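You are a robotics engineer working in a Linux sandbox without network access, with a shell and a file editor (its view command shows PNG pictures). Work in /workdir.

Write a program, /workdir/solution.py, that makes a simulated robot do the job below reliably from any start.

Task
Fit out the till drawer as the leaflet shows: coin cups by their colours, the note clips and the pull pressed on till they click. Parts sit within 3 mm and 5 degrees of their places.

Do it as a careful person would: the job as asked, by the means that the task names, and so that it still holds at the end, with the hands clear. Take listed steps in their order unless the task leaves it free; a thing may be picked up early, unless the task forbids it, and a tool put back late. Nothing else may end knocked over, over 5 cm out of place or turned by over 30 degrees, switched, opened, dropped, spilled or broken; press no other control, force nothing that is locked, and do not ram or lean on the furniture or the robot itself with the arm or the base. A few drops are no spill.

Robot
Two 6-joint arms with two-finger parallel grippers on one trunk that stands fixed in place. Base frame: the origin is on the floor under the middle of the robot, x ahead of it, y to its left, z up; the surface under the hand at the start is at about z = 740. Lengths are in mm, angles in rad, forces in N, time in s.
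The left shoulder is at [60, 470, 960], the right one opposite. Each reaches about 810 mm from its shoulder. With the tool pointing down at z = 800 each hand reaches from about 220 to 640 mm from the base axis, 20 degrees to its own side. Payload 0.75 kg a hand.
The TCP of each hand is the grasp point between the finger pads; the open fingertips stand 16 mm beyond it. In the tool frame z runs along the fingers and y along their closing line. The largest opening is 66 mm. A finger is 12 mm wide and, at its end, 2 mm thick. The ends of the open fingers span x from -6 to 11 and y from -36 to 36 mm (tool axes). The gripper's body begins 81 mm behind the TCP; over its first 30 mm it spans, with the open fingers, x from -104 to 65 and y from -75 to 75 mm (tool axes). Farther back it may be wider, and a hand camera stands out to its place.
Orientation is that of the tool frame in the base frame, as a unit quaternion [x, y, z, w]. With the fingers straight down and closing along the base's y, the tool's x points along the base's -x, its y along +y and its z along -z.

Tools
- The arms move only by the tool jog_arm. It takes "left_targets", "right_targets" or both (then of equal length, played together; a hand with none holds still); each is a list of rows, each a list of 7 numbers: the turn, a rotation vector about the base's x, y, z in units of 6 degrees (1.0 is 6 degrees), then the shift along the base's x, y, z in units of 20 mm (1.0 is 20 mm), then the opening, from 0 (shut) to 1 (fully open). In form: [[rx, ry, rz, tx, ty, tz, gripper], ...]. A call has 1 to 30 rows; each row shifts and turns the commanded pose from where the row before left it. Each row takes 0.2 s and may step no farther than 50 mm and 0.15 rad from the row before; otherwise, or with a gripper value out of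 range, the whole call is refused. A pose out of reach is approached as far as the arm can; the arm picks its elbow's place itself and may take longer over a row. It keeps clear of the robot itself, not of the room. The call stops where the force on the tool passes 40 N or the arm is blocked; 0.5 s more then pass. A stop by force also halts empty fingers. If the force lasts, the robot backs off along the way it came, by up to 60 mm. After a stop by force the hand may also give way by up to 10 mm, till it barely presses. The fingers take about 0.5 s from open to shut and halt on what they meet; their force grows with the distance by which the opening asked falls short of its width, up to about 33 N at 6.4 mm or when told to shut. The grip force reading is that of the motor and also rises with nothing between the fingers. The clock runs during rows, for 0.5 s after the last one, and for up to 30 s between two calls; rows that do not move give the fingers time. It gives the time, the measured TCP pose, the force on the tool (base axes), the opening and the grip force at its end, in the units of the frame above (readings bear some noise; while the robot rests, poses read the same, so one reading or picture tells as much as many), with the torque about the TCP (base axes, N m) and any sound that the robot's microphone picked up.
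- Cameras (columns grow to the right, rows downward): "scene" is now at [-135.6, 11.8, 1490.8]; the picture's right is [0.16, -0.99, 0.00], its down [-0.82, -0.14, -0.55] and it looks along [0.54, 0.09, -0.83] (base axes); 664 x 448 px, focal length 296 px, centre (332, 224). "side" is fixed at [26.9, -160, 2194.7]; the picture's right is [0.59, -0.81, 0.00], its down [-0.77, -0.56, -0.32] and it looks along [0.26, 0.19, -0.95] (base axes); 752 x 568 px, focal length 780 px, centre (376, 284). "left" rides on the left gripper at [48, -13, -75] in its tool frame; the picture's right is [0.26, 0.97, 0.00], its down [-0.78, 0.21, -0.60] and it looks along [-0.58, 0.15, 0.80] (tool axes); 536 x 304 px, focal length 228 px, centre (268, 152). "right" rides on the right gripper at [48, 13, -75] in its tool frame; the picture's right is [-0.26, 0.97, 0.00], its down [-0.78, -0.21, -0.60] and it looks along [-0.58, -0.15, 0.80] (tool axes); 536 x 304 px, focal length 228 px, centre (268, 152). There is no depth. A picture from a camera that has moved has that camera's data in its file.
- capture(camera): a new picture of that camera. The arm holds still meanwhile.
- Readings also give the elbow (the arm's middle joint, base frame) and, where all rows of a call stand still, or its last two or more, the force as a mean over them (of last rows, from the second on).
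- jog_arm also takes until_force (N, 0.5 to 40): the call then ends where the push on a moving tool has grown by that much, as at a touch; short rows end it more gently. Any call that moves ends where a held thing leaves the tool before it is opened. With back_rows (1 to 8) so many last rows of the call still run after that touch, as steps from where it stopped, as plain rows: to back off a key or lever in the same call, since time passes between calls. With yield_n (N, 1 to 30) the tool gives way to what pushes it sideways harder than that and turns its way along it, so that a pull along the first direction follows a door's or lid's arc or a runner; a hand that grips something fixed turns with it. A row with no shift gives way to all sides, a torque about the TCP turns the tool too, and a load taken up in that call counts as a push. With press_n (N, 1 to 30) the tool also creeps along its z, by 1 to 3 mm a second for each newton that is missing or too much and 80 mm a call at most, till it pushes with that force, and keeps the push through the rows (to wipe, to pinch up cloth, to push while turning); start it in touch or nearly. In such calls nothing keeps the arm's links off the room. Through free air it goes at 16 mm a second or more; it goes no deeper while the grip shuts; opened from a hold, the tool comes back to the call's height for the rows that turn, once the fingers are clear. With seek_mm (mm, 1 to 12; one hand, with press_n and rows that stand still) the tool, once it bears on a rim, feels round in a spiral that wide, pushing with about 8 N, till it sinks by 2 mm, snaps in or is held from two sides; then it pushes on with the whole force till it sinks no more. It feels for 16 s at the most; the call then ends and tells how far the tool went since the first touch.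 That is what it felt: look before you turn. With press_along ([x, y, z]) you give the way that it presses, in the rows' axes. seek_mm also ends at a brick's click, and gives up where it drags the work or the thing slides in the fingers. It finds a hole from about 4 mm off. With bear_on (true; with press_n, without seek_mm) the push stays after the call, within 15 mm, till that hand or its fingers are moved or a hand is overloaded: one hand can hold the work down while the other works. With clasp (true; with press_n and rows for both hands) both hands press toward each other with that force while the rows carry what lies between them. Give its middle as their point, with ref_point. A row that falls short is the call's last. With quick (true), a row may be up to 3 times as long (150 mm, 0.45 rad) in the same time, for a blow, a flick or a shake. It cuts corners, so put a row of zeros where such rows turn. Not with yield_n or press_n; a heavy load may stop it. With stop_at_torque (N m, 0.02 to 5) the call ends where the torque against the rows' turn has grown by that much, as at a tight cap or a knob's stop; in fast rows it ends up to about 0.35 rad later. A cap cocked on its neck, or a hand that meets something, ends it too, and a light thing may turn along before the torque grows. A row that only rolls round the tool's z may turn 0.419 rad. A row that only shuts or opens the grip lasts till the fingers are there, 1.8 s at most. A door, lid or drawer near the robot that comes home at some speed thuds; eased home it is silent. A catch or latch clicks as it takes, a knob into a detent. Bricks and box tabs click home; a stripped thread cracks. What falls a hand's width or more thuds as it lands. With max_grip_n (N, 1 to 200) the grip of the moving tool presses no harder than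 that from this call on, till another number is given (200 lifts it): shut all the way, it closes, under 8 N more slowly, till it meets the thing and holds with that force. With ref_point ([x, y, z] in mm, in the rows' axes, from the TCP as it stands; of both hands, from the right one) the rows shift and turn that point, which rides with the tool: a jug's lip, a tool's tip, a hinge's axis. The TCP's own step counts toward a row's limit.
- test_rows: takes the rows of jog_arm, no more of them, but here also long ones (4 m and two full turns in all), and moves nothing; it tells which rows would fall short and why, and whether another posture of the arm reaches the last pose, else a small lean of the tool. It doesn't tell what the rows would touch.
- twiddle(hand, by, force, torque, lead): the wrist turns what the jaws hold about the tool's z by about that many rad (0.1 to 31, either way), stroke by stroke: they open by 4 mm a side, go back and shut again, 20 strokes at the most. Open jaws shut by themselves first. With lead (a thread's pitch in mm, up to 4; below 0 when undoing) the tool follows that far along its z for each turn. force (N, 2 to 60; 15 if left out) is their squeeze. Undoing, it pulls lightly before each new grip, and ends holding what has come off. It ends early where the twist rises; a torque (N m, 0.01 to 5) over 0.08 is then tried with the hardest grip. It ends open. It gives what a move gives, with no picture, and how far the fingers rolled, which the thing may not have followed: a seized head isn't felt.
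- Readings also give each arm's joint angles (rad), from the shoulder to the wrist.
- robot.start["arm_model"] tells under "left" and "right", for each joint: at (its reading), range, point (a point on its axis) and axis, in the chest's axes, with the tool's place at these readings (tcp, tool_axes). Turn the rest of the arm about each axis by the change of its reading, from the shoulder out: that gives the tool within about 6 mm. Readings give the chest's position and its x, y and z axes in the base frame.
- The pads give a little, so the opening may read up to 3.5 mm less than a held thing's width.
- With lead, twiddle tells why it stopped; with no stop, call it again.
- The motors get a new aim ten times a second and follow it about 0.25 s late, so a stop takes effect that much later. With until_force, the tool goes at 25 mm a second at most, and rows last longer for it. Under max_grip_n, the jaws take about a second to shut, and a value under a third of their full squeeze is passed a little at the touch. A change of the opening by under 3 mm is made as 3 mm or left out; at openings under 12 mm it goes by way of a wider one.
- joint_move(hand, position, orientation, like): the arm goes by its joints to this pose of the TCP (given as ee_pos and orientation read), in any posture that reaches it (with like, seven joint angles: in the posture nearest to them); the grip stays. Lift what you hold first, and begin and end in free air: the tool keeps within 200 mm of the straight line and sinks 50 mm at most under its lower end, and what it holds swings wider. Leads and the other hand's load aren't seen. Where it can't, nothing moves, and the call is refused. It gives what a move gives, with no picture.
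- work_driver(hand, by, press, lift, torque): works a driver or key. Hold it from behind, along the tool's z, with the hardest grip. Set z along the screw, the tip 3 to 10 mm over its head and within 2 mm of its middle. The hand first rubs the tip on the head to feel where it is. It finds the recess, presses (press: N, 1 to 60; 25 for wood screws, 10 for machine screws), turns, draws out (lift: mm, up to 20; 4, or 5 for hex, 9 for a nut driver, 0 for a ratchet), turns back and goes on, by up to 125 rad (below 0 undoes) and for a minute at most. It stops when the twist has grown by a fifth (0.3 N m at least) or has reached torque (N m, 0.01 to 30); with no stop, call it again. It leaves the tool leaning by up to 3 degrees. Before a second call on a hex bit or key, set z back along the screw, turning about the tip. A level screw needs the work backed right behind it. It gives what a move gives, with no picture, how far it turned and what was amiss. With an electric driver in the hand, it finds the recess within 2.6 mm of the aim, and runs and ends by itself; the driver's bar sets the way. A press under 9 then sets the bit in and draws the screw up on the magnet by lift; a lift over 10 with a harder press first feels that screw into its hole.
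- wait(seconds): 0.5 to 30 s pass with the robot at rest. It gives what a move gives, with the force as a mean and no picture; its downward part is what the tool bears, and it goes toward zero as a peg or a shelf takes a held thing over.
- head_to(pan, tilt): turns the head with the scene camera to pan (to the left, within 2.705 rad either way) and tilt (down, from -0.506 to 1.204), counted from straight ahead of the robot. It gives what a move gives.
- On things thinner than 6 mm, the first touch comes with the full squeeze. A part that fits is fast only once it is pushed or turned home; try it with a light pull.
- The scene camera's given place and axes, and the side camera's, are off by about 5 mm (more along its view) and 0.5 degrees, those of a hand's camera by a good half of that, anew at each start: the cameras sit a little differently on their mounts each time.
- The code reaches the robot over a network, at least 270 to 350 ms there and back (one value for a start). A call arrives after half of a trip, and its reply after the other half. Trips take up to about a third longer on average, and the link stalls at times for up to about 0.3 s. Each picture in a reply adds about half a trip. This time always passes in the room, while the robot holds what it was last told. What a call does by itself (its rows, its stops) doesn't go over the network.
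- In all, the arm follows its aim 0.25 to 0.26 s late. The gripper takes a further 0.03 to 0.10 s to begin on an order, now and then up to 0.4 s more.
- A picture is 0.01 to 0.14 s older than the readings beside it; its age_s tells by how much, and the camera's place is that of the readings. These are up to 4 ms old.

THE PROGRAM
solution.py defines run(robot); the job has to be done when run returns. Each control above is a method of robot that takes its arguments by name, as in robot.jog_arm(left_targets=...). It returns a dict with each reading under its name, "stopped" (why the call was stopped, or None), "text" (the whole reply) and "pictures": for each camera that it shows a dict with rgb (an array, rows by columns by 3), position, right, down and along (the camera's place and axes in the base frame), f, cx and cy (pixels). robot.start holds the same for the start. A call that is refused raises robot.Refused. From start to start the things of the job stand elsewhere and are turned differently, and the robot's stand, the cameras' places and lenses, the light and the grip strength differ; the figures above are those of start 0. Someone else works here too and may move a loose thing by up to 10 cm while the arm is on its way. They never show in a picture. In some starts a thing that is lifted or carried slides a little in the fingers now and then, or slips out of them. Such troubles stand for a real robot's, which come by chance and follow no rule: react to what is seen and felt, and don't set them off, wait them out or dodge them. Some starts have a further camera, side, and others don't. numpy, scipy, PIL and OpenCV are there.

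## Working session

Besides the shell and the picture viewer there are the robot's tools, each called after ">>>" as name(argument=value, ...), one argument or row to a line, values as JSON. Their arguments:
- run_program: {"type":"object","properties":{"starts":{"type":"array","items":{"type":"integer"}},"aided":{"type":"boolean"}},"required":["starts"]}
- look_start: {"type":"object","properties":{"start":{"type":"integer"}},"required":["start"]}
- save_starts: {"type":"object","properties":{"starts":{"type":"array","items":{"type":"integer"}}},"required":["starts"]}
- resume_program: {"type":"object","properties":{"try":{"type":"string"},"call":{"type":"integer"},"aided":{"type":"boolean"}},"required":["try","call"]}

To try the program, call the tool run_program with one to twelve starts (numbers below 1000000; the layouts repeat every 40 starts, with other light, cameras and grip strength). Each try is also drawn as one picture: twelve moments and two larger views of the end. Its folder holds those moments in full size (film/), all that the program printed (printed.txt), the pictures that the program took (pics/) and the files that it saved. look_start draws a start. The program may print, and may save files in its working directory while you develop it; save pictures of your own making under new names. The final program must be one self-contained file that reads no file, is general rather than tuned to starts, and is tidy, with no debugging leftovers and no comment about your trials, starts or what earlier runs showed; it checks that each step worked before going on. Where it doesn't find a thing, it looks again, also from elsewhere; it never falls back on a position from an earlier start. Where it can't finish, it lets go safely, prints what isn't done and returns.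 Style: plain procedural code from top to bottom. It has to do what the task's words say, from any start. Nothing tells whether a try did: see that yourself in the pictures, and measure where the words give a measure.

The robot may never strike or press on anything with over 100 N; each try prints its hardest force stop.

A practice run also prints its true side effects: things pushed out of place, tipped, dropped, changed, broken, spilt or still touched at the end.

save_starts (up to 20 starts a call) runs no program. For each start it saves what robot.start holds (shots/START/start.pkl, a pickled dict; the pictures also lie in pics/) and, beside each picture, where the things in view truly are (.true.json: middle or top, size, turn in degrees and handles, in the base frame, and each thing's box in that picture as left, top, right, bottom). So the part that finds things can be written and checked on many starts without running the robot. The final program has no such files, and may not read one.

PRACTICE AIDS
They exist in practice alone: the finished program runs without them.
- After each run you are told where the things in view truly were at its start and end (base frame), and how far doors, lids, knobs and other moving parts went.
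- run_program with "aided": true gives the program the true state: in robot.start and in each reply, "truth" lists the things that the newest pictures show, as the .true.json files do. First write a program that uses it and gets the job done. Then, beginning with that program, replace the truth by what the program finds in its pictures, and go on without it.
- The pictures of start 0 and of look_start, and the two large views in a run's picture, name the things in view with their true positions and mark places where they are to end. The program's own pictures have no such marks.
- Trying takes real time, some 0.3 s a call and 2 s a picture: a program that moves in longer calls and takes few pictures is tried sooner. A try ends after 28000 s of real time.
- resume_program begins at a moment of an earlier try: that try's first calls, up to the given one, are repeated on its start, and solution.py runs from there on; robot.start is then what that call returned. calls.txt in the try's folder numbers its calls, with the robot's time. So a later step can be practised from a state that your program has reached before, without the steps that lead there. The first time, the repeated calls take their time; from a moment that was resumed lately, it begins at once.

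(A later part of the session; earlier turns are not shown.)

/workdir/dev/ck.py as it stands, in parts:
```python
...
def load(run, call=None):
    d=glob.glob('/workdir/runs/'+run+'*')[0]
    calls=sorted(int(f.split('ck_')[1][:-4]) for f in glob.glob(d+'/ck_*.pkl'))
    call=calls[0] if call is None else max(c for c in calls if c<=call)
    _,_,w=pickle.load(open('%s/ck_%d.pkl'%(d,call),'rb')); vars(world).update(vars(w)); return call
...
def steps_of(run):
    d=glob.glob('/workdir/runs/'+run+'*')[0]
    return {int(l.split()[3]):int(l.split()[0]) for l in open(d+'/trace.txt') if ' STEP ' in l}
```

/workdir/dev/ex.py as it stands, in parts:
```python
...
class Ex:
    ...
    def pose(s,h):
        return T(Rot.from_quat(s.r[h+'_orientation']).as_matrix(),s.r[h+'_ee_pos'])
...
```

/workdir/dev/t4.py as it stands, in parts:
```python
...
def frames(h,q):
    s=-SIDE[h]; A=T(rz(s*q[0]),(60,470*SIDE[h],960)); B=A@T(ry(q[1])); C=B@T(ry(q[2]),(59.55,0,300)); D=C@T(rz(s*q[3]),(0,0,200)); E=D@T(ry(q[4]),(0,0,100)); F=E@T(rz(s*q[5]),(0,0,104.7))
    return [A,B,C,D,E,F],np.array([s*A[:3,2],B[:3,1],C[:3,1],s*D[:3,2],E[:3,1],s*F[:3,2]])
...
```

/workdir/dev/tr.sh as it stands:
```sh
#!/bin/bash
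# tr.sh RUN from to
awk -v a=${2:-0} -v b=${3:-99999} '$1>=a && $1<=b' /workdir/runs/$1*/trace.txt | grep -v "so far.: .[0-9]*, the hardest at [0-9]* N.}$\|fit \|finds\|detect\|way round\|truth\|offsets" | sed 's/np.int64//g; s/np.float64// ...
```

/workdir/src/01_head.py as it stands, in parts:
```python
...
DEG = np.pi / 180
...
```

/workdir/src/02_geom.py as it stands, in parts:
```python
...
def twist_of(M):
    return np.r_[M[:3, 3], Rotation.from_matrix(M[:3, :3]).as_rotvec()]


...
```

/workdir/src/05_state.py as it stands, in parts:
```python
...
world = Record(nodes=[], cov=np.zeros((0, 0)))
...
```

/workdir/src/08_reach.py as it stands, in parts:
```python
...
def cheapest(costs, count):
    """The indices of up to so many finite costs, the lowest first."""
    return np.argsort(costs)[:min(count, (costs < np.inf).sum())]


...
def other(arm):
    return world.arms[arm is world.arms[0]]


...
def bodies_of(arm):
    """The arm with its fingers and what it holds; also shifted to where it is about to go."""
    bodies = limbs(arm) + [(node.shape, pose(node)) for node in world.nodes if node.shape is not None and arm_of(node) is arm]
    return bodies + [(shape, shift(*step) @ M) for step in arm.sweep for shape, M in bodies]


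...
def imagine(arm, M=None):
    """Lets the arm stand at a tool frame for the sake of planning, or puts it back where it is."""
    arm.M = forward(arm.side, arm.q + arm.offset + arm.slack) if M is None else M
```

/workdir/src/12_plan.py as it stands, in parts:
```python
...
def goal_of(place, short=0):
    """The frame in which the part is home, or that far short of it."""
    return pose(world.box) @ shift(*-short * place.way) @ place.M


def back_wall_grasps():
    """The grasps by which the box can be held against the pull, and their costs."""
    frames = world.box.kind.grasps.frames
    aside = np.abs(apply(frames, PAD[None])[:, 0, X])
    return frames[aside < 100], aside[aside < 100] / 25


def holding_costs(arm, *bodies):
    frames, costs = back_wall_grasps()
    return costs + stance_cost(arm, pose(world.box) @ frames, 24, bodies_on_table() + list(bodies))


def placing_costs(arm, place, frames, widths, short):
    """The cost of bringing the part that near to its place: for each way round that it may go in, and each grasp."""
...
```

```bash
cd /workdir && cat src/12_plan.py src/14_box.py; cd dev; ./tr.sh 058_start235 917 975 200 | grep -v "  fit\|truth\|way round" | head -70
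```

```text
# ---------------------------------------------------------------- planning a part's way into the box

# Balls that fill the hand, as (x, y, z, radius, share of the opening).
BALLS = np.array([(x, s * y, z, r, s / 2) for s in (-1, 1) for x, y, z, r in [(2.6, 2, 10, 7), (2, 6, -4, 12), (0, 11, -24, 19), (0, 15, -52, 28)]]
                 + [(0, y, -96, 36, 0) for y in (-50, 0, 50)] + [(45, 0, -84, 28, 0), (-75, 0, -112, 42, 0), (0, 0, -160, 55, 0)])


def study(kind):
    """Works out which two grasps leave room for each other, and which ones the table allows in each way of resting."""
    grasps = kind.grasps
    centres = apply(grasps.frames, BALLS[:, :3] + (grasps.widths + 14)[:, None, None] * BALLS[:, 4:] * [0, 1, 0]).astype('f4')
    kind.apart = np.ones((len(centres), len(centres)), bool)
    for a, b in np.ndindex(len(BALLS), len(BALLS)):
        kind.apart &= cdist(centres[:, a], centres[:, b], 'sqeuclidean') > (BALLS[a, 3] + BALLS[b, 3] + 4) ** 2
    frames = [shift(z=TABLE) @ rest @ grasps.frames for rest in kind.rests]
    kind.rest_costs = np.array([np.where((hand_room(world.arms[0], M, grasps.widths + 12, []) > 1.5) & (M[:, Z, Z] < -.45),
                                         4 * (1 + M[:, Z, Z]), np.inf) for M in frames])


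def goal_of(place, short=0):
    """The frame in which the part is home, or that far short of it."""
    return pose(world.box) @ shift(*-short * place.way) @ place.M


def back_wall_grasps():
    """The grasps by which the box can be held against the pull, and their costs."""
    frames = world.box.kind.grasps.frames
    aside = np.abs(apply(frames, PAD[None])[:, 0, X])
    return frames[aside < 100], aside[aside < 100] / 25


def holding_costs(arm, *bodies):
    frames, costs = back_wall_grasps()
    return costs + stance_cost(arm, pose(world.box) @ frames, 24, bodies_on_table() + list(bodies))


def placing_costs(arm, place, frames, widths, short):
    """The cost of bringing the part that near to its place: for each way round that it may go in, and each grasp."""
    filled = [earlier for earlier in world.places if earlier.done]
    bodies = bodies_on_table(*strays(), *(earlier.part for earlier in filled)) + [(earlier.kind.shape, goal_of(earlier)) for earlier in filled]
    holding = holding_costs(other(arm)).min() if place.way[Y] else 0
    return holding + np.array([np.maximum(stance_cost(arm, goal_of(place, short) @ turn @ frames, widths + 4, bodies),
                                          strain(arm, goal_of(place, RUN_UP) @ turn @ frames)) for turn in place.kind.alike])


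def direct_costs(arm, place):
    """The placing costs of the held part, as it lies in the fingers."""
    part = arm.held
    costs = placing_costs(arm, place, inv(part.M)[None] @ shift(z=-1), part.width + 1, 1.5 * part.kind.snaps)[:, 0]
    return costs + (np.inf if part.kind.grasps.costs[grasp_of(part)] >= 2 else 0)


def onward_costs(place):
    """For each arm and grasp: the cost of getting the part home from there, with changes of grip where they help."""
    kind, grasps = place.kind, place.kind.grasps
    firm = grasps.costs < 2
    costs = np.full((2, len(firm)), np.inf)
    costs[:, firm] = [placing_costs(arm, place, grasps.frames[firm], grasps.widths[firm], 1.5 * place.way[Y]).min(0) for arm in world.arms]
    for _ in range(3):
        taking = costs + grasps.costs
        passed = np.where(kind.apart, taking[::-1, None], np.inf).min(2) + place.passing[:, None]
        lifted = (kind.rest_costs[:, None] + taking).min(2) + place.setting
        costs = np.minimum(costs, np.minimum(passed, (kind.rest_costs + lifted.min(2, keepdims=True)).min(1)))
    return costs


def best_pick(parts, onward, whim=0):
    """The part, arm, grasp and opening to begin with. Nothing else may be between the fingers."""
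    choices = []
    for part in parts:
        grasps, bodies = part.kind.grasps, bodies_on_table(part)
        for arm, ahead in zip(world.arms, onward):
            able = np.flatnonzero(ahead < np.inf)
            frames = pose(part) @ grasps.frames[able]
            rise = apply(frames, PAD[None])[:, 0, Z] - pose(part)[Z, 3]
            base = (grasps.costs + ahead)[able] - rise / 3 * (part.shape.radius > 100)
            for extra, fee in [(1, np.inf), (5, 2), (9, np.inf), (13, 0)] if len(able) else []:
                stance = stance_cost(arm, frames, np.minimum(grasps.widths[able] + extra, 66), bodies)
                base[stance == np.inf] = np.inf
                costs = base + stance + fee + (whim + 3 * part.misses) * rng.random(len(able))
                choices.append((costs.min(), part, arm, able[costs.argmin()], extra))
    cost, *choice = min(choices, key=lambda choice: choice[0], default=[np.inf])
    dev_note('pick cost', cost, [c.name for c in choice[:2]], choice[2:])  # dev
    if cost == np.inf:
        parts[0].misses += 3 * bool(choices)
        raise Trouble('no way to take a %s and get it to its place' % parts[0].name)
    return choice


def meeting(giver, grasp, width):
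    """A tool frame for the giver at which the other hand can come and take the part by the grasp; or None."""
    taker, count = other(giver), 6000
    frames = np.tile(np.eye(4), (count, 1, 1))
    frames[:, :3, :3] = Rotation.from_quat(rng.normal(size=(count, 4))).as_matrix()
    frames[:, :3, 3] = rng.uniform([260, -130, 860], [480, 130, 1030], (count, 3))
    takes, back = frames @ giver.held.M @ grasp, shift(z=-55)
    costs = sum(strain(arm, M) + strain(arm, M @ back) for arm, M in [(giver, frames), (taker, takes)]) + frames[:, Z, 3] / 100
    costs += np.maximum(150 - over_table((frames @ giver.held.M)[:, :3, 3]), 0) / 40
    found, taker.opening, was = None, min(width + 20, 66), taker.opening
    for k in cheapest(costs, 12):
        imagine(taker, parking(taker))
        if arm_room(giver, backward(giver.side, frames[k:k + 1]), 30)[0] > 25:
            imagine(giver, frames[k])
            rooms = arm_room(taker, backward(taker.side, np.array([takes[k] @ back, takes[k]])), 30)
            if rooms[0] > 8 and rooms[1] > 1.5:
                found = frames[k]
                break
    taker.opening = was
    for arm in world.arms:
        imagine(arm)
    return found


def free_spot(part, rest, holds, keep_off=()):
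    """A frame at which the part can rest in the given way, with room for each hold (arm, grasp, width); or None."""
    frames = standing_at(rng.uniform([190, -650, -np.pi], [720, 650, np.pi], (5000, 3))) @ rest
    costs = sum(strain(arm, frames @ grasp) for arm, grasp, _ in holds) + norm(frames[:, :3, 3] - pose(part)[:3, 3], axis=1) / 150
    inside = over_table(apply(frames, part.shape.corners.reshape(-1, 3))).min(1)
    costs += np.where(inside > 15, np.maximum(70 - inside, 0) / 20, np.inf)
    best, bodies = cheapest(costs, 1200), bodies_on_table(part) + list(keep_off)
    room = room_around(apply(shift(z=13) @ frames[best], part.shape.skin[::3]), bodies, 25, -np.inf).min(1, initial=25)
    room[room_around(apply(shift(z=4) @ frames[best], part.shape.skin[::3]), bodies, 4, -np.inf).min(1, initial=4) < 3.5] = 0
    costs[best] += np.where(room > 8, (25 - room) / 3, np.inf)
    best = best[cheapest(costs[best], 50)]
    costs = costs[best] + sum(stance_cost(arm, frames[best] @ grasp, width + 13, bodies) for arm, grasp, width in holds)
    return frames[best[costs.argmin()]] if costs.min(initial=np.inf) < np.inf else None
# ---------------------------------------------------------------- sliding the box within reach

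def check_box():
    """Where the last picture has missed the box, the head's camera decides whether it is gone."""
    box, first = world.box, world.box.quality
    if known(box) and box.seen is False and not look(world.scene, box) and max(first, box.quality) < .35:
        lose(box)
        raise Trouble('the box is not where it was')


def see_box(camera, *things):
    """Like look, for a picture that must show the box."""
    loosen(world.box, spread_of((.3, .3, 0), (0, 0, .06)))
    seen = look(camera, *things)
    check_box()
    return seen


def roomy(arm, frames, openings, place):
    """Some of the tool frames, counted from the box, that have room when the parts before the place are in."""
    bodies = [(world.box.shape, np.eye(4))] + [(earlier.kind.shape, earlier.M) for earlier in world.places[:place.number]]
    down = frames[:, Z, Z] < -.45
    frames = frames[down][hand_room(arm, frames[down], np.resize(openings, len(frames))[down], bodies, 3, 0) > .5]
    return frames[rng.permutation(len(frames))[:60]]


def clear_of_leaflet(frames):
    """At which tool frames the hand stays in front of the leaflet's plane."""
    leaflet = world.fixtures[0]
    plane = np.array([0, -.838, .545, 0]) @ inv(pose(leaflet)) @ frames if known(leaflet) else np.array([0, 0, 0, np.inf])
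    return (plane[..., :3] @ HAND_CORNERS.T).min(-1) + plane[..., 3] > 10


def reach_costs(spots, place, passing=PASSING):
    """How awkward a place is for the arms, with the box at each of the frames. The table must be under the place."""
    def least(arm, frames, openings, run_up=0):
        frames = roomy(arm, frames, openings, place)
        strains = np.max([descent_strain(arm, spots[:, None] @ shift(y=-back) @ frames) for back in {0, run_up}], 0)
        return strains.min(1, initial=HOPELESS, where=clear_of_leaflet(spots[:, None] @ frames))

    kind, firm = place.kind, place.kind.grasps.costs < 2
    grasps = np.vstack([shift(y=-1.5 * place.way[Y]) @ place.M @ turn @ kind.grasps.frames[firm] for turn in kind.alike])
    sides = [np.sign(pose(part)[Y, 3]) for part in loose_parts() if part.kind is kind and abs(pose(part)[Y, 3]) > 170]
    costs = np.array([least(arm, grasps, kind.grasps.widths[firm] + 4, RUN_UP * place.way[Y])
                      + passing * np.mean(np.array(sides or [0]) == -arm.side) for arm in world.arms])
    if place.way[Y]:
        costs += [least(other(arm), back_wall_grasps()[0], 26) for arm in world.arms]
    support = over_table(apply(spots @ place.M, kind.shape.corners.reshape(-1, 3))).min(1)
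    return costs.min(0) + np.clip(5 - support, 0, 20)


def box_paths(goals):
    return np.array([between(pose(world.box), goal, 6) for goal in goals])


def best_spot(places, wedged=None):
    """The frame to which the box is best slid for the places, and off a wedged part, with the parts that are in the way; or None."""
    start, count, first = pose(world.box), 9000, places[:1]
    goals = start @ spin(Z, rng.uniform(-.4, .4, count))
    goals[:, :2, 3] += rng.normal(size=(count, 2)) * rng.uniform(20, 170, (count, 1))
    corners, rim = apply(goals, RIM), np.vstack([np.linspace(a, b, 14) for a, b in zip(RIM, np.roll(RIM, 1, 0))])
    on_table = (over_table(corners) > (-45 if any(place.kind.snaps for place in first) else 10)) & (corners[..., X] > PLATFORM + 55)
    goals = goals[on_table.all(1) & (norm(goals[:, :2, 3] - [400, 0], axis=1) < 260)][:2500]
    for place in first:
        goals = goals[np.argsort(reach_costs(goals, place) >= HOPELESS, kind='stable')]
    goals = np.concatenate([[start], goals[:500]])
    swept = apply(box_paths(goals), rim)
    costs = norm(goals[:, :3, 3] - start[:3, 3], axis=1) / 100 + 6 * (np.arange(len(goals)) > 0)
    costs += np.maximum(15 - over_table(apply(goals, RIM)).min(1), 0) / 5
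    blocked = []
    for thing in [fixture for fixture in world.fixtures if known(fixture)] + loose_parts():
        M = pose(thing)
        outline = ConvexHull(apply(M, thing.shape.corners.reshape(-1, 3))[:, :2]).equations
        room = (swept[..., :2] @ outline[:, :2].T + outline[:, 2]).max(3).min(2)
        blocks = (room.min(1) < min(room[0, 0] - 2, 14)) & ~in_box(M[:3, 3])
        costs += np.where(blocks, np.inf if thing.kind.grasps is None or thing.shape.radius > 100 or thing is wedged else 7, 0)
        costs += 3 * np.maximum(55 - room[:, -1], 0) * (thing is wedged)
        blocked.append((thing, blocks))
    able = np.flatnonzero(costs < np.inf)
    costs[able] += sum(reach_costs(goals[able], place) * (1 if n else 3) for n, place in enumerate(places))
    for place in first:
        costs[0] += 100 * (onward_costs(place).min() == np.inf)
        costs[1:] += 15 * max(place.box_tries - 1, 0) * rng.random(len(goals) - 1)
    best = costs.argmin()
    dev_note('box cost', costs[0], costs[best], goals[best][:2, 3], gap(start, goals[best])[5] / DEG, [t.name for t, b in blocked if b[best]])  # dev
    return (goals[best], [thing for thing, blocks in blocked if blocks[best]]) if best else None


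def grip_box(arm, grasp, width):
    arm.opening = 66.
    travel(arm, shift(z=HOVER) @ pose(world.box) @ grasp)
    see_box(arm.camera)
    arm.opening = width + 14
    slide(arm, shift(z=25) @ pose(world.box) @ grasp, 15)
    slide(arm, pose(world.box) @ grasp, 7)
    set_fingers(arm, 0, max_grip_n=200)
    loosen(world.box, spread_of((2, 2, 0), (0, 0, .7)))
    dev_note('box grip', arm.name, width, arm.width)  # dev
    if not width - 5.5 < arm.width < width + 7:
        raise Trouble('the fingers did not close on the box as they should')


def release_box(arms):
    for arm in arms:
        arm.opening = arm.width + 16
    if arms:
        send(*map(standing, arms))
    for arm in arms:
        lift(arm)


def box_grips(goal):
    """Which hands take the box by which grasps, to slide it to a frame: both, if they can."""
    grasps, (left, right) = world.box.kind.grasps, world.arms
    frames = pose(world.box) @ grasps.frames
    around = bodies_on_table(world.box, *(place.part for place in world.places))
    costs = [stance_cost(arm, frames, grasps.widths + 14, bodies_on_table()) + grasps.costs
             + stance_cost(arm, goal @ grasps.frames, grasps.widths + 16, around) for arm in world.arms]
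    span = cdist(frames[:, :3, 3], frames[:, :3, 3])
    pairs = np.where(span > 170, costs[0][:, None] + costs[1] - span / 60, np.inf)
    for i, j in zip(*np.unravel_index(cheapest(pairs.ravel(), 40), pairs.shape)):
        imagine(left, frames[i])
        left.sweep = [(0, 0, HOVER)]
        room = arm_room(right, backward(right.side, np.array([frames[j], shift(z=HOVER) @ frames[j]])), 20, bodies_of(left))
        imagine(left)
        left.sweep = ()
        if room.min() > 15:
            return [(left, i), (right, j)]
    side, index = np.unravel_index(np.argmin(costs), np.shape(costs))
    if costs[side][index] == np.inf:
        raise Trouble('the box cannot be gripped')
    return [(world.arms[side], index)]


def slide_box(goal):
    grips = box_grips(goal)
    arms = [arm for arm, _ in grips]
    for arm in world.arms:
        park(arm)
    for arm, index in grips:
        grip_box(arm, world.box.kind.grasps.frames[index], world.box.kind.grasps.widths[index])
    start = pose(world.box)
    path = between(start, goal, 4 + int(np.abs(apply(goal, RIM) - apply(start, RIM)).max() / 12))[1:]
    holds = [inv(start) @ wanted(arm) for arm in arms]
    try:
        send(*[(arm, rows_along(arm, backward(arm.side, path @ hold))) for arm, hold in zip(arms, holds)])
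    finally:
        moved = np.mean([gap(start, arm.M @ inv(hold)) for arm, hold in zip(arms, holds)], 0)
        put(world.box, None, shift(*moved[:2]) @ start @ spin(Z, moved[5]), world.box.kind.leeway)
        release_box(arms)
    see_box(arms[-1].camera)
    dev_note('slid', gap(pose(world.box), goal) * [1, 1, 1, 57, 57, 57])  # dev


def move_aside(part, keep_off):
    """Sets a part down elsewhere."""
    unusual = np.arange(len(part.kind.rests))[:, None] >= part.kind.usual
    onward = np.tile((part.kind.rest_costs + 10 * unusual).min(0), (2, 1))
    for _ in range(5):
        _, arm, index, extra = best_pick([part], onward)
        hold = arm, part.kind.grasps.frames[index], part.kind.grasps.widths[index]
        spots = (free_spot(part, rest, [hold], keep_off) for rest, cost in zip(part.kind.rests, part.kind.rest_costs[:, index]) if cost < np.inf)
        M = next((M for M in spots if M is not None), None)
        if M is None:
            onward[int(arm is world.arms[1])] = np.inf
        elif take(part, arm, index, extra):
            take_up(arm)
            return set_down(arm, M)
    raise Trouble('the %s cannot be moved aside' % part.name)


def bring_box(places, wedged=None):
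    """Slides the box to where it stands safely and the arms reach the places well, or off a wedged part. False if that is not worth it."""
    empty_hands()
    take_stock()
    for n in range(1 if wedged else 3):
        find_lost()
        spot = best_spot(places, wedged)
        if spot is None:
            return n > 0
        goal, parts = spot
        for part in parts:
            if part.misses > 2:
                make_room(part, places)
                raise Trouble('the %s is in the way of the box' % part.name)
            move_aside(part, [(world.box_room, M) for M in box_paths([goal])[0]])
        slide_box(goal)
    return True


def make_room(part, places):
    """For a part that cannot be taken: slides the box off it, or else pushes the part."""
    part.misses = 0
    if not inspect(part):
        return lose(part)
    skin = apply(pose(part), part.shape.skin)
    beside_box = not in_box(skin.mean(0)) and room_around(skin, [(world.box.shape, pose(world.box))], 30, -np.inf).min() < 25
    if not (beside_box and bring_box(places, part)):
        nudge(part)
917 1884 RESULT note clip True True [ 0.08 -0.17 -0.54] [0.37 0.23 0.48]
917 1884 STEP 18 pull cpu 85 real 3282
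921 1896 box cost 120.0 6.81 [415.65  38.04] 16.56 []
926 1912 box grip left 11 13.1
931 1921 box grip right 11 10.7
936 1929 slid [ 1.21 -0.59 -0.01  0.   -0.    0.56]
936 1929 box cost 0.65 0.65 [414.44  38.63] 0.0 []
936 1929 pick cost 5.26 ['pull', 'left'] [(109), 13]
945 1950 closed left pull 10.0 9.1
946 1953 direct [4.41  inf]
946 1953 change 16.25 8.99
951 1966 doubt 0.73
953 1971 doubt 0.54
956 1974 aim [  1.99 -11.65  -7.19] [  2.3  -11.14  -6.19]
959 1978 aim [  0.37 -10.68   0.15] [  0.52 -10.31   0.32]
962 1994 pressed 5.45 [11.7, -5.8, -2.9]
964 1994 height [ 0.83 -5.69  2.79] [ 1.18 -4.79  3.07]
966 1997 pressed 21.16 None
968 1997 height [  0.79 -20.98   5.44] [  1.31 -19.78   6.33]
971 2000 doubt 0.7
974 2013 doubt 2.1
```

```bash
cd /workdir && for s in 228 234 235; do awk '/STEP 18/{f=1} f' runs/058_start$s/trace.txt | grep "pick cost\|direct\|box cost\|box grip\|slid\|not go" | cut -c1-160; echo; done; sed -n 1,113p src/08_reach.py
```

```text
1067 2321 pick cost 16.81 ['pull', 'left'] [np.int64(68), 13]
1078 2342 direct [inf inf]
1084 2354 pick cost 10.92 ['pull', 'left'] [np.int64(24), 13]
1093 2373 direct [9.77  inf]
1183 2525 TROUBLE the pull does not go in
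1193 2551 box cost 220.1 6.71 [ 429.63 -102.07] -21.25 []
1198 2569 box grip left 11 13.1
1203 2578 box grip right 11 10.7
1208 2587 slid [ 0.29  0.72 -0.03 -0.    0.01 -0.75]
1208 2587 box cost 0.64 0.64 [ 429.34 -102.79] 0.0 []
1208 2587 pick cost 4.27 ['pull', 'left'] [np.int64(66), 13]
1217 2609 direct [3.62  inf]
1263 2698 box grip right 10 9.8

895 1904 pick cost 4.33 ['pull', 'left'] [np.int64(68), 13]
905 1924 direct [3.59  inf]
948 2012 pick cost 5.9 ['pull', 'left'] [np.int64(68), 13]
958 2036 direct [4.89  inf]
1080 2253 TROUBLE the pull does not go in
1088 2275 pick cost 4.31 ['pull', 'left'] [np.int64(68), 13]
1096 2287 direct [4.1 inf]
1118 2333 box grip right 10 9.8

921 1896 box cost 120.0 6.81 [415.65  38.04] 16.56 []
926 1912 box grip left 11 13.1
931 1921 box grip right 11 10.7
936 1929 slid [ 1.21 -0.59 -0.01  0.   -0.    0.56]
936 1929 box cost 0.65 0.65 [414.44  38.63] 0.0 []
936 1929 pick cost 5.26 ['pull', 'left'] [np.int64(109), 13]
946 1953 direct [4.41  inf]
1087 2215 TROUBLE the pull does not go in
1095 2239 pick cost 3.37 ['pull', 'left'] [np.int64(71), 13]
1103 2254 direct [ 3. inf]
1125 2301 box grip right 10 9.8

# ---------------------------------------------------------------- room and reach

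HAND_CORNERS = np.array([(x, s * y, z) for s in (-1, 1) for xs, y, z in [
    ((-3, 8), 34, 16), ((-12, 13), 46, -5), ((-16, 16), 52, -18), ((-22, 22), 58, -32), ((-26, 65), 22, -71),
    ((-24, 24), 75, -81), ((-92,), 23, -88), ((-106,), 23, -118), ((-30, 30), 32, -215)] for x in xs])


def cheapest(costs, count):
    """The indices of up to so many finite costs, the lowest first."""
    return np.argsort(costs)[:min(count, (costs < np.inf).sum())]


def limbs(arm):
    frames = joint_frames(arm.side, backward(arm.side, arm.M))
    return [(world.upper_arm, frames[1]), (world.forearm, frames[2])]


def arm_of(node):
    return node if node is None or node.side else arm_of(node.parent)


def other(arm):
    return world.arms[arm is world.arms[0]]


def bodies_on_table(*but):
    return [(node.shape, pose(node)) for node in world.nodes
            if node.shape is not None and known(node) and arm_of(node) is None and all(node is not b for b in but)]


def bodies_of(arm):
    """The arm with its fingers and what it holds; also shifted to where it is about to go."""
    bodies = limbs(arm) + [(node.shape, pose(node)) for node in world.nodes if node.shape is not None and arm_of(node) is arm]
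    return bodies + [(shape, shift(*step) @ M) for step in arm.sweep for shape, M in bodies]


def within(points, low, high):
    return ((points > low) & (points < high)).all(-1)


def room_around(points, bodies, most, level=TABLE):
    """How much room each point has from the table's top and the bodies, up to a limit."""
    flat = points.reshape(-1, 3)
    heights = flat[:, Z].copy()
    room = np.minimum(heights - level, most)
    for shape, M in bodies:
        near = np.flatnonzero(heights < apply(M, shape.corners)[..., Z].max() + most)
        local = apply(inv(M), flat[near])
        close = within(local, shape.low - most, shape.high + most)
        near, local = near[close], local[close]
        for corners, planes in zip(shape.corners, shape.planes) if len(near) else ():
            close = within(local, corners.min(0) - most, corners.max(0) + most)
            room[near[close]] = np.minimum(room[near[close]], distance(planes[None], local[close]))
    return room.reshape(points.shape[:-1])


def hand_room(arm, frames, openings, bodies, most=10, level=TABLE):
    """The room that the hand has at each tool frame. Its body is kept farther off than its fingers."""
    rooms = []
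    for k in range(0, len(frames), 60):
        half = np.broadcast_to(openings, len(frames))[k:k + 60, None, None] / 2
        points = apply(frames[k:k + 60], arm.skin + half * arm.spreads)
        rooms.append((room_around(points, bodies, most + arm.margins.max(), level) - arm.margins).min(1))
    return np.concatenate(rooms) if rooms else np.zeros(0)


def platform_room(arm, q):
    """The robot keeps a hand, which it takes to be wide open, off its platform. The room that is left at these readings."""
    points = apply(forward(arm.side, q.T), HAND_CORNERS)
    return np.maximum(points[..., X] - PLATFORM - 20, points[..., Z] - PLATFORM_TOP).min(-1)


def strain(arm, frames):
    """How awkward each tool frame is for the arm; infinite where it is out of reach."""
    q = backward(arm.side, frames) - arm.offset
    reach = norm(frames[..., :3, 3] - WRIST_TO_TCP * frames[..., :3, Z] - shoulder(arm.side), axis=-1)
    spare = np.minimum(q - JOINT_LOW, JOINT_HIGH - q).min(-1)
    cost = (np.maximum(reach - 545, 0) / 25) ** 2 + (np.maximum(.25 - spare, 0) / .18) ** 2 + 4 * (1 + frames[..., Z, Z])
    able, room = (spare > 0) & (reach < 591), np.zeros(reach.shape)
    room[able] = platform_room(arm, q[able])
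    return np.where(room > 4, cost + .05 * q[..., 5] ** 2 + (np.maximum(16 - room, 0) / 7) ** 2, np.inf)


def descent_strain(arm, frames):
    return np.maximum(strain(arm, frames), strain(arm, shift(z=HOVER) @ frames) - 1)


def stance_cost(arm, frames, openings, bodies):
    """The cost of coming down on each tool frame and standing there with the fingers that far apart."""
    cost = descent_strain(arm, frames)
    cost[frames[:, Z, Z] > -.45] = np.inf
    able = np.flatnonzero(cost < np.inf)
    room = hand_room(arm, frames[able], np.broadcast_to(openings, len(frames))[able], bodies, 5)
    cost[able] += np.where(room > .3, (np.maximum(4 - room, 0) / 2) ** 2, np.inf)
    return cost


def arm_room(arm, path, most=25, bodies=None):
    """The room that the whole arm and what it holds have at each row of joint angles."""
    frames = joint_frames(arm.side, path.T)
    bodies = bodies or bodies_on_table() + bodies_of(other(arm))
    room = hand_room(arm, frames[-1], max(arm.opening, arm.width), bodies, most)
    room = np.minimum(room, 2 * platform_room(arm, path - arm.offset) - 6)
    carried = [(frames[1], world.upper_arm.skin), (frames[2], world.forearm.skin)]
    if arm.held:
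        carried.append((frames[-1] @ arm.held.M, arm.held.shape.skin))
    points = np.concatenate([apply(M, skin) for M, skin in carried], 1)
    return np.minimum(room, room_around(points, bodies, most).min(1))


def imagine(arm, M=None):
    """Lets the arm stand at a tool frame for the sake of planning, or puts it back where it is."""
    arm.M = forward(arm.side, arm.q + arm.offset + arm.slack) if M is None else M
```

```bash
cd /workdir/dev && cat ck.py; cat lib.py | head -40; ls ../runs/058_start234 | grep "ck_.*pkl"; grep -n "def add_arm" -A32 ../src/05_state.py ../src/09_move.py | cut -d- -f3- | head -60
```

```text
from lib import *
def load(run, call=None):
    d=glob.glob('/workdir/runs/'+run+'*')[0]
    calls=sorted(int(f.split('ck_')[1][:-4]) for f in glob.glob(d+'/ck_*.pkl'))
    call=calls[0] if call is None else max(c for c in calls if c<=call)
    _,_,w=pickle.load(open('%s/ck_%d.pkl'%(d,call),'rb')); vars(world).update(vars(w)); return call
KINDS={}
def renew():
    """new kinds and places on a loaded checkpoint"""
    if not KINDS:
        KINDS.update(make_kinds())
        for name in {part.name for part in world.parts}: study(KINDS[name])
    for name,kind in KINDS.items(): vars(world.kinds[name]).update(vars(kind))
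    for n in [world.box]+world.parts: n.shape=n.kind.shape
    for old,new in zip(world.places,list_places()):
        part,done=old.part,getattr(old,'done',False); vars(old).update(vars(new)); old.part,old.done=part,done
def steps_of(run):
    d=glob.glob('/workdir/runs/'+run+'*')[0]
    return {int(l.split()[3]):int(l.split()[0]) for l in open(d+'/trace.txt') if ' STEP ' in l}
"""loads src/*.py into this namespace, plus drawing helpers"""
import os; os.environ['OMP_NUM_THREADS']=os.environ['OPENBLAS_NUM_THREADS']='1'
import glob,pickle,time,sys
for _f in sorted(glob.glob('/workdir/src/[0-9]*.py')): exec(compile(open(_f).read(),_f,'exec'))
np.set_printoptions(precision=2,suppress=True,linewidth=170)
from mont import mont
def overlay(pic,bodies,show=None,scale=2,gamma=.7,up=np.array([0,0,-1.])):
    im=cv2.resize((np.clip(pic.rgb/np.percentile(pic.rgb,98),0,1)**gamma*255).astype('u1'),None,fx=scale,fy=scale,interpolation=cv2.INTER_CUBIC)
    sc=stage(pic,bodies,up)
    for k,(s,M) in enumerate(bodies):
        if show is not None and k not in show: continue
        P=apply(M,s.points); ok=P[:,2]>15; uv=project(pic,P); ok&=(uv>0).all(1)&(uv<pic.size).all(1)
        if not ok.any(): continue
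        P=P[ok]; tn=s.tangents[ok]@M[:3,:3].T; v=trace(pic,sc,uv[ok])[0]>P[:,2]-.3
        for a,b in zip(project(pic,(P-.45*tn)[v]),project(pic,(P+.45*tn)[v])):
            cv2.line(im,tuple((((a+.5)*scale-.5)*16).astype(int).tolist()),tuple((((b+.5)*scale-.5)*16).astype(int).tolist()),(255,0,255),1,cv2.LINE_AA,4)
    return im
def campose(p):
    M=shift(*p['position']); M[:3,:3]=Rotation.from_matrix(np.array([p['right'],p['down'],p['along']]).T).as_matrix(); return M
def mount0(s):
    r=np.array([.256*s,.9667,0]); a=np.array([-.577,.1528*s,.8022]); M=shift(48,-13.3*s,-74.2); M[:3,:3]=Rotation.from_matrix(np.array([r,np.cross(a,r),a]).T).as_matrix(); return M
def shapefit(build,b,free,colour,groups,iters=5,step=2.5,wide=2.,lim=2.):
    """groups: list of dict(views=[dict(pic,M (camera<-group frame),arg,others)], G (group frame->shape, refined), S prior cov)"""
    b=dict(b)
    for it in range(iters):
        cache={}; H=np.eye(len(free))*.02; g=np.zeros(len(free)); sc=[]; keep=[]
        for gr in groups:
            gr.setdefault('t',np.zeros(6)); A=inv(gr['S']); ga=-A@gr['t']; B=np.zeros((6,len(free)))
            for v in gr['views']:
                arg=v.get('arg')
                if arg not in cache:
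                    mk=lambda b:build(b) if arg is None else build(b,arg)
                    P0=mk(b); S=solid(P0,colour,step); rows=edge_samples(P0,step)
                    pts=lambda P:np.array([P[k][i]+(P[k][j]-P[k][i])*t for k,i,j,t in rows])
                    base=pts(P0); from scipy.spatial import cKDTree; ix=cKDTree(base).query(S.points)[1]
                    cache[arg]=S,np.stack([(pts(mk({**b,k:b[k]+.01}))-base)[ix]/.01 for k in free],2)
                S,dP=cache[arg]; M=v['M']@gr['G']@frame_of(gr['t']); v['body']=(S,M); up=v.get('up',np.array([0,0,-1.]))
                if 'own' in v:
                    f=fit_edges(v['pic'],S,M,v['own'],v.get('others',[]),up)
                    if f is None: continue
ck_1130.pkl
ck_119.pkl
ck_154.pkl
ck_205.pkl
ck_253.pkl
ck_295.pkl
ck_342.pkl
ck_377.pkl
ck_412.pkl
ck_451.pkl
ck_500.pkl
ck_549.pkl
ck_60.pkl
ck_616.pkl
ck_676.pkl
ck_716.pkl
ck_748.pkl
ck_76.pkl
ck_805.pkl
ck_849.pkl
ck_895.pkl
../src/05_state.py:97:def add_arm(name, side, start):
    q = read_joints(start, name, side)
    arm = add_node(name, None, forward(side, q), spread_of(np.array([1, .7, .7]) * DEG, (2.2, 2.2, 2.8)), hand_shape(side),
                   q=q, offset=np.zeros(6), slack=np.zeros(6), width=66., opening=66., held=None, parked=False, sweep=())
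    arm.side, arm.play = side, add_node(name + ' play', None, None, spread_of(0, 0))
    arm.camera = add_node(name, arm, inv(arm.M) @ camera_frame(start['pictures'][name]), spread_of((2.5, 2.5, 5), .4))
    arm.camera.pic, arm.lens = picture(start['pictures'][name]), arm.camera.M[:3, 3].copy()
    arm.fingers = [add_node(name + ' finger', arm, shift(y=33 * s), spread_of(.15, .15), finger_shape(s)) for s in (-1, 1)]
    skins = [finger.shape.skin for finger in arm.fingers] + [arm.shape.skin]
    arm.skin = np.vstack(skins)
    arm.spreads = np.repeat([[0, -1, 0], [0, 1, 0], [0, 0, 0]], [len(points) for points in skins], 0)
    arm.margins = np.clip(-arm.skin[:, Z] - 15, 0, 60) / 10
    return arm


def take_readings(reply):
    """Counts clicks and brings the arms' frames up to date. A joint that has moved has a new share of its play."""
    world.clicks += any(sound in str(reply.get('heard')) for sound in ('click', 'snap'))
    for arm in world.arms:
        q, arm.width = read_joints(reply, arm.name, arm.side), reply[arm.name + '_width']
        travel = np.abs(q - arm.q)
        if travel.max() > .004:
            arm.slack = np.zeros(6)
            doubt(arm.play, spread_of(.03 * DEG, .09))
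            world.cov[arm.slot, arm.slot] += min(travel.max(), 1) * spread_of(.01 * DEG, .03)
        arm.q, arm.M = q, forward(arm.side, q + arm.offset + arm.slack)
        for finger, s in zip(arm.fingers, (-1, 1)):
            finger.M[Y, 3] = s * arm.width / 2
```

```bash
cd /workdir/dev && cat > u1.py <<'E'
from ck import *
for s in range(225,237):
    run='058_start%d'%s; load(run, steps_of(run)[18]); place=world.places[18]; kind=place.kind; g=kind.grasps
    firm=np.flatnonzero(g.costs<2); out=[]
    for arm in world.arms:
        costs=placing_costs(arm,place,g.frames[firm],g.widths[firm],1.5)
        for t,k in zip(*np.unravel_index(cheapest(costs.ravel(),8),costs.shape)):
            M=goal_of(place,5)@kind.alike[t]@g.frames[firm[k]]
            imagine(arm,M); arm.width=9
            for f,sg in zip(arm.fingers,(-1,1)): f.M[Y,3]=sg*4.5
            b=bodies_of(arm)
            out.append('%s%d %.1f free%.1f all%.1f hand%.1f'%(arm.name[0],firm[k],costs[t,k],holding_costs(other(arm)).min(),holding_costs(other(arm),*b).min(),holding_costs(other(arm),*b[2:]).min()))
        imagine(arm)
    print(s,pose(world.box)[:2,3],twist_of(pose(world.box))[5]/DEG); print('   ','; '.join(out))
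print(len(back_wall_grasps()[0]))
E
python3 u1.py; grep -n "box" -B1 -A3 ../src/11_kinds.py | head -60
```

```text
225 [497.11 -52.8 ] -64.24857870004004
    r26 5.7 free4.4 all4.4 hand4.4; r79 5.7 free4.4 all4.4 hand4.4; r39 5.7 free4.4 all4.4 hand4.4; r69 5.7 free4.4 all4.4 hand4.4; r110 5.7 free4.4 all4.4 hand4.4; r1 5.7 free4.4 all4.4 hand4.4; r0 6.0 free4.4 all4.4 hand4.4; r109 6.0 free4.4 all4.4 hand4.4
226 [448.03  29.67] -3.2798204278202228
    r109 2.1 free0.7 all0.7 hand0.7; r0 2.1 free0.7 all0.7 hand0.7; r68 2.1 free0.7 all0.7 hand0.7; r38 2.1 free0.7 all0.7 hand0.7; r78 2.1 free0.7 all0.7 hand0.7; r25 2.1 free0.7 all0.7 hand0.7; r26 2.2 free0.7 all0.7 hand0.7; r79 2.2 free0.7 all0.7 hand0.7
227 [472.12  65.95] -81.06494978463921
    r71 5.0 free2.9 all2.9 hand2.9; r41 5.0 free2.9 all2.9 hand2.9; r112 5.0 free2.9 all2.9 hand2.9; r3 5.0 free2.9 all2.9 hand2.9; r81 5.1 free2.9 all2.9 hand2.9; r28 5.1 free2.9 all2.9 hand2.9; r111 6.2 free2.9 all2.9 hand2.9; r2 6.2 free2.9 all2.9 hand2.9
228 [ 429.08 -108.04] -79.69253531412303
    l24 10.0 free3.1 all3.1 hand3.1; l96 10.0 free3.1 all3.1 hand3.1
229 [ 465.02 -124.81] 6.275820942101948
    r109 4.4 free3.0 all3.0 hand3.0; r0 4.4 free3.0 all3.0 hand3.0; r68 4.4 free3.0 all3.0 hand3.0; r38 4.4 free3.0 all3.0 hand3.0; r78 4.4 free3.0 all3.0 hand3.0; r25 4.4 free3.0 all3.0 hand3.0; r26 5.1 free3.0 all3.0 hand3.0; r79 5.1 free3.0 all3.0 hand3.0
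230 [414.84 -22.8 ] -81.85185634605726
    l25 6.1 free4.7 all4.7 hand4.7; l78 6.1 free4.7 all4.7 hand4.7; l38 6.4 free4.7 all4.7 hand4.7; l68 6.4 free4.7 all4.7 hand4.7; l109 6.7 free4.7 all4.7 hand4.7; l0 6.7 free4.7 all4.7 hand4.7; l107 6.8 free4.7 all4.7 hand4.7; l17 6.8 free4.7 all4.7 hand4.7; r26 4.1 free2.8 all2.8 hand2.8; r79 4.1 free2.8 all2.8 hand2.8; r39 4.1 free2.8 all2.8 hand2.8; r69 4.1 free2.8 all2.8 hand2.8; r110 4.1 free2.8 all2.8 hand2.8; r1 4.1 free2.8 all2.8 hand2.8; r0 4.5 free2.8 all2.8 hand2.8; r109 4.5 free2.8 all2.8 hand2.8
231 [449.29  -5.1 ] -11.19891028590735
    r109 2.1 free0.7 all0.7 hand0.7; r0 2.1 free0.7 all0.7 hand0.7; r68 2.1 free0.7 all0.7 hand0.7; r38 2.1 free0.7 all0.7 hand0.7; r78 2.1 free0.7 all0.7 hand0.7; r25 2.1 free0.7 all0.7 hand0.7; r26 2.1 free0.7 all0.7 hand0.7; r79 2.1 free0.7 all0.7 hand0.7
232 [447.32 -24.71] 93.92557316743324
    
233 [469.7  -16.06] 90.32643179630561
    
234 [419.02 -30.29] -93.020824260684
    l68 4.3 free2.9 all2.9 hand2.9; l38 4.3 free2.9 all2.9 hand2.9; l78 4.3 free2.9 all2.9 hand2.9; l25 4.3 free2.9 all2.9 hand2.9; l109 4.3 free2.9 all2.9 hand2.9; l0 4.3 free2.9 all2.9 hand2.9; l26 4.6 free2.9 all2.9 hand2.9; l79 4.6 free2.9 all2.9 hand2.9
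235 [414.3   22.72] 110.11553478477695
    l2 5.6 free0.7 all0.7 hand0.7; l111 5.6 free0.7 all0.7 hand0.7
236 [445.47  -6.59] -69.79416123610156
    r26 4.2 free2.9 all2.9 hand2.9; r79 4.2 free2.9 all2.9 hand2.9; r39 4.2 free2.9 all2.9 hand2.9; r69 4.2 free2.9 all2.9 hand2.9; r110 4.2 free2.9 all2.9 hand2.9; r1 4.2 free2.9 all2.9 hand2.9; r0 4.5 free2.9 all2.9 hand2.9; r109 4.5 free2.9 all2.9 hand2.9
84
50-    walls += [((x, y, 44), ex, 11, 0) for x in (-146.5, 146.5) for y in (-91, -53, -5, 40, 85)]
51:    kinds = [make_kind('box', box_shape(), walls, least=60, fair=.47, leeway=spread_of((7, 7, .1), (.03, .03, 2))),
52-             make_kind('leaflet', leaflet_shape(), yaws=(-2.1, -1), sure=.35, probing=65, draws=7, leeway=spread_of((10, 10, .5), (.4, .6, 3))),
53-             make_kind('rack', rack_shape(), sure=.22), make_kind('rail', rail_shape(), sure=.35),
54-             board('long divider', divider_shape(290, SHORT_SLOTS, 1, 'walnut'), (-96, -48, -18, 18, 48, 96), flat,
--
82-def list_places():
83:    """The leaflet's steps: which kind of part goes where in the box, and along which way.
84-    Cups come in on a slant, down to a bend. That sets the first of two against its wall, and the second beside this mate.
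85-    The pull leans out a little, which keeps the inner finger off the front."""
86-    ex, ey, ez = np.eye(3)
--
92-        places.append(Record(number=len(places), kind=kind, M=M, way=way, wall=wall, beyond=beyond, aim=beyond, bend=bend, mate=mate,
93:                             part=None, clicks=0, done=False, tries=0, box_tries=0, refits=0, passing=np.full(2, PASSING), setting=setting))
94-
95-    for y in LONG_SLOTS[::-1]:
96-        add('long divider', shift(0, y, FLOOR + 13))
```

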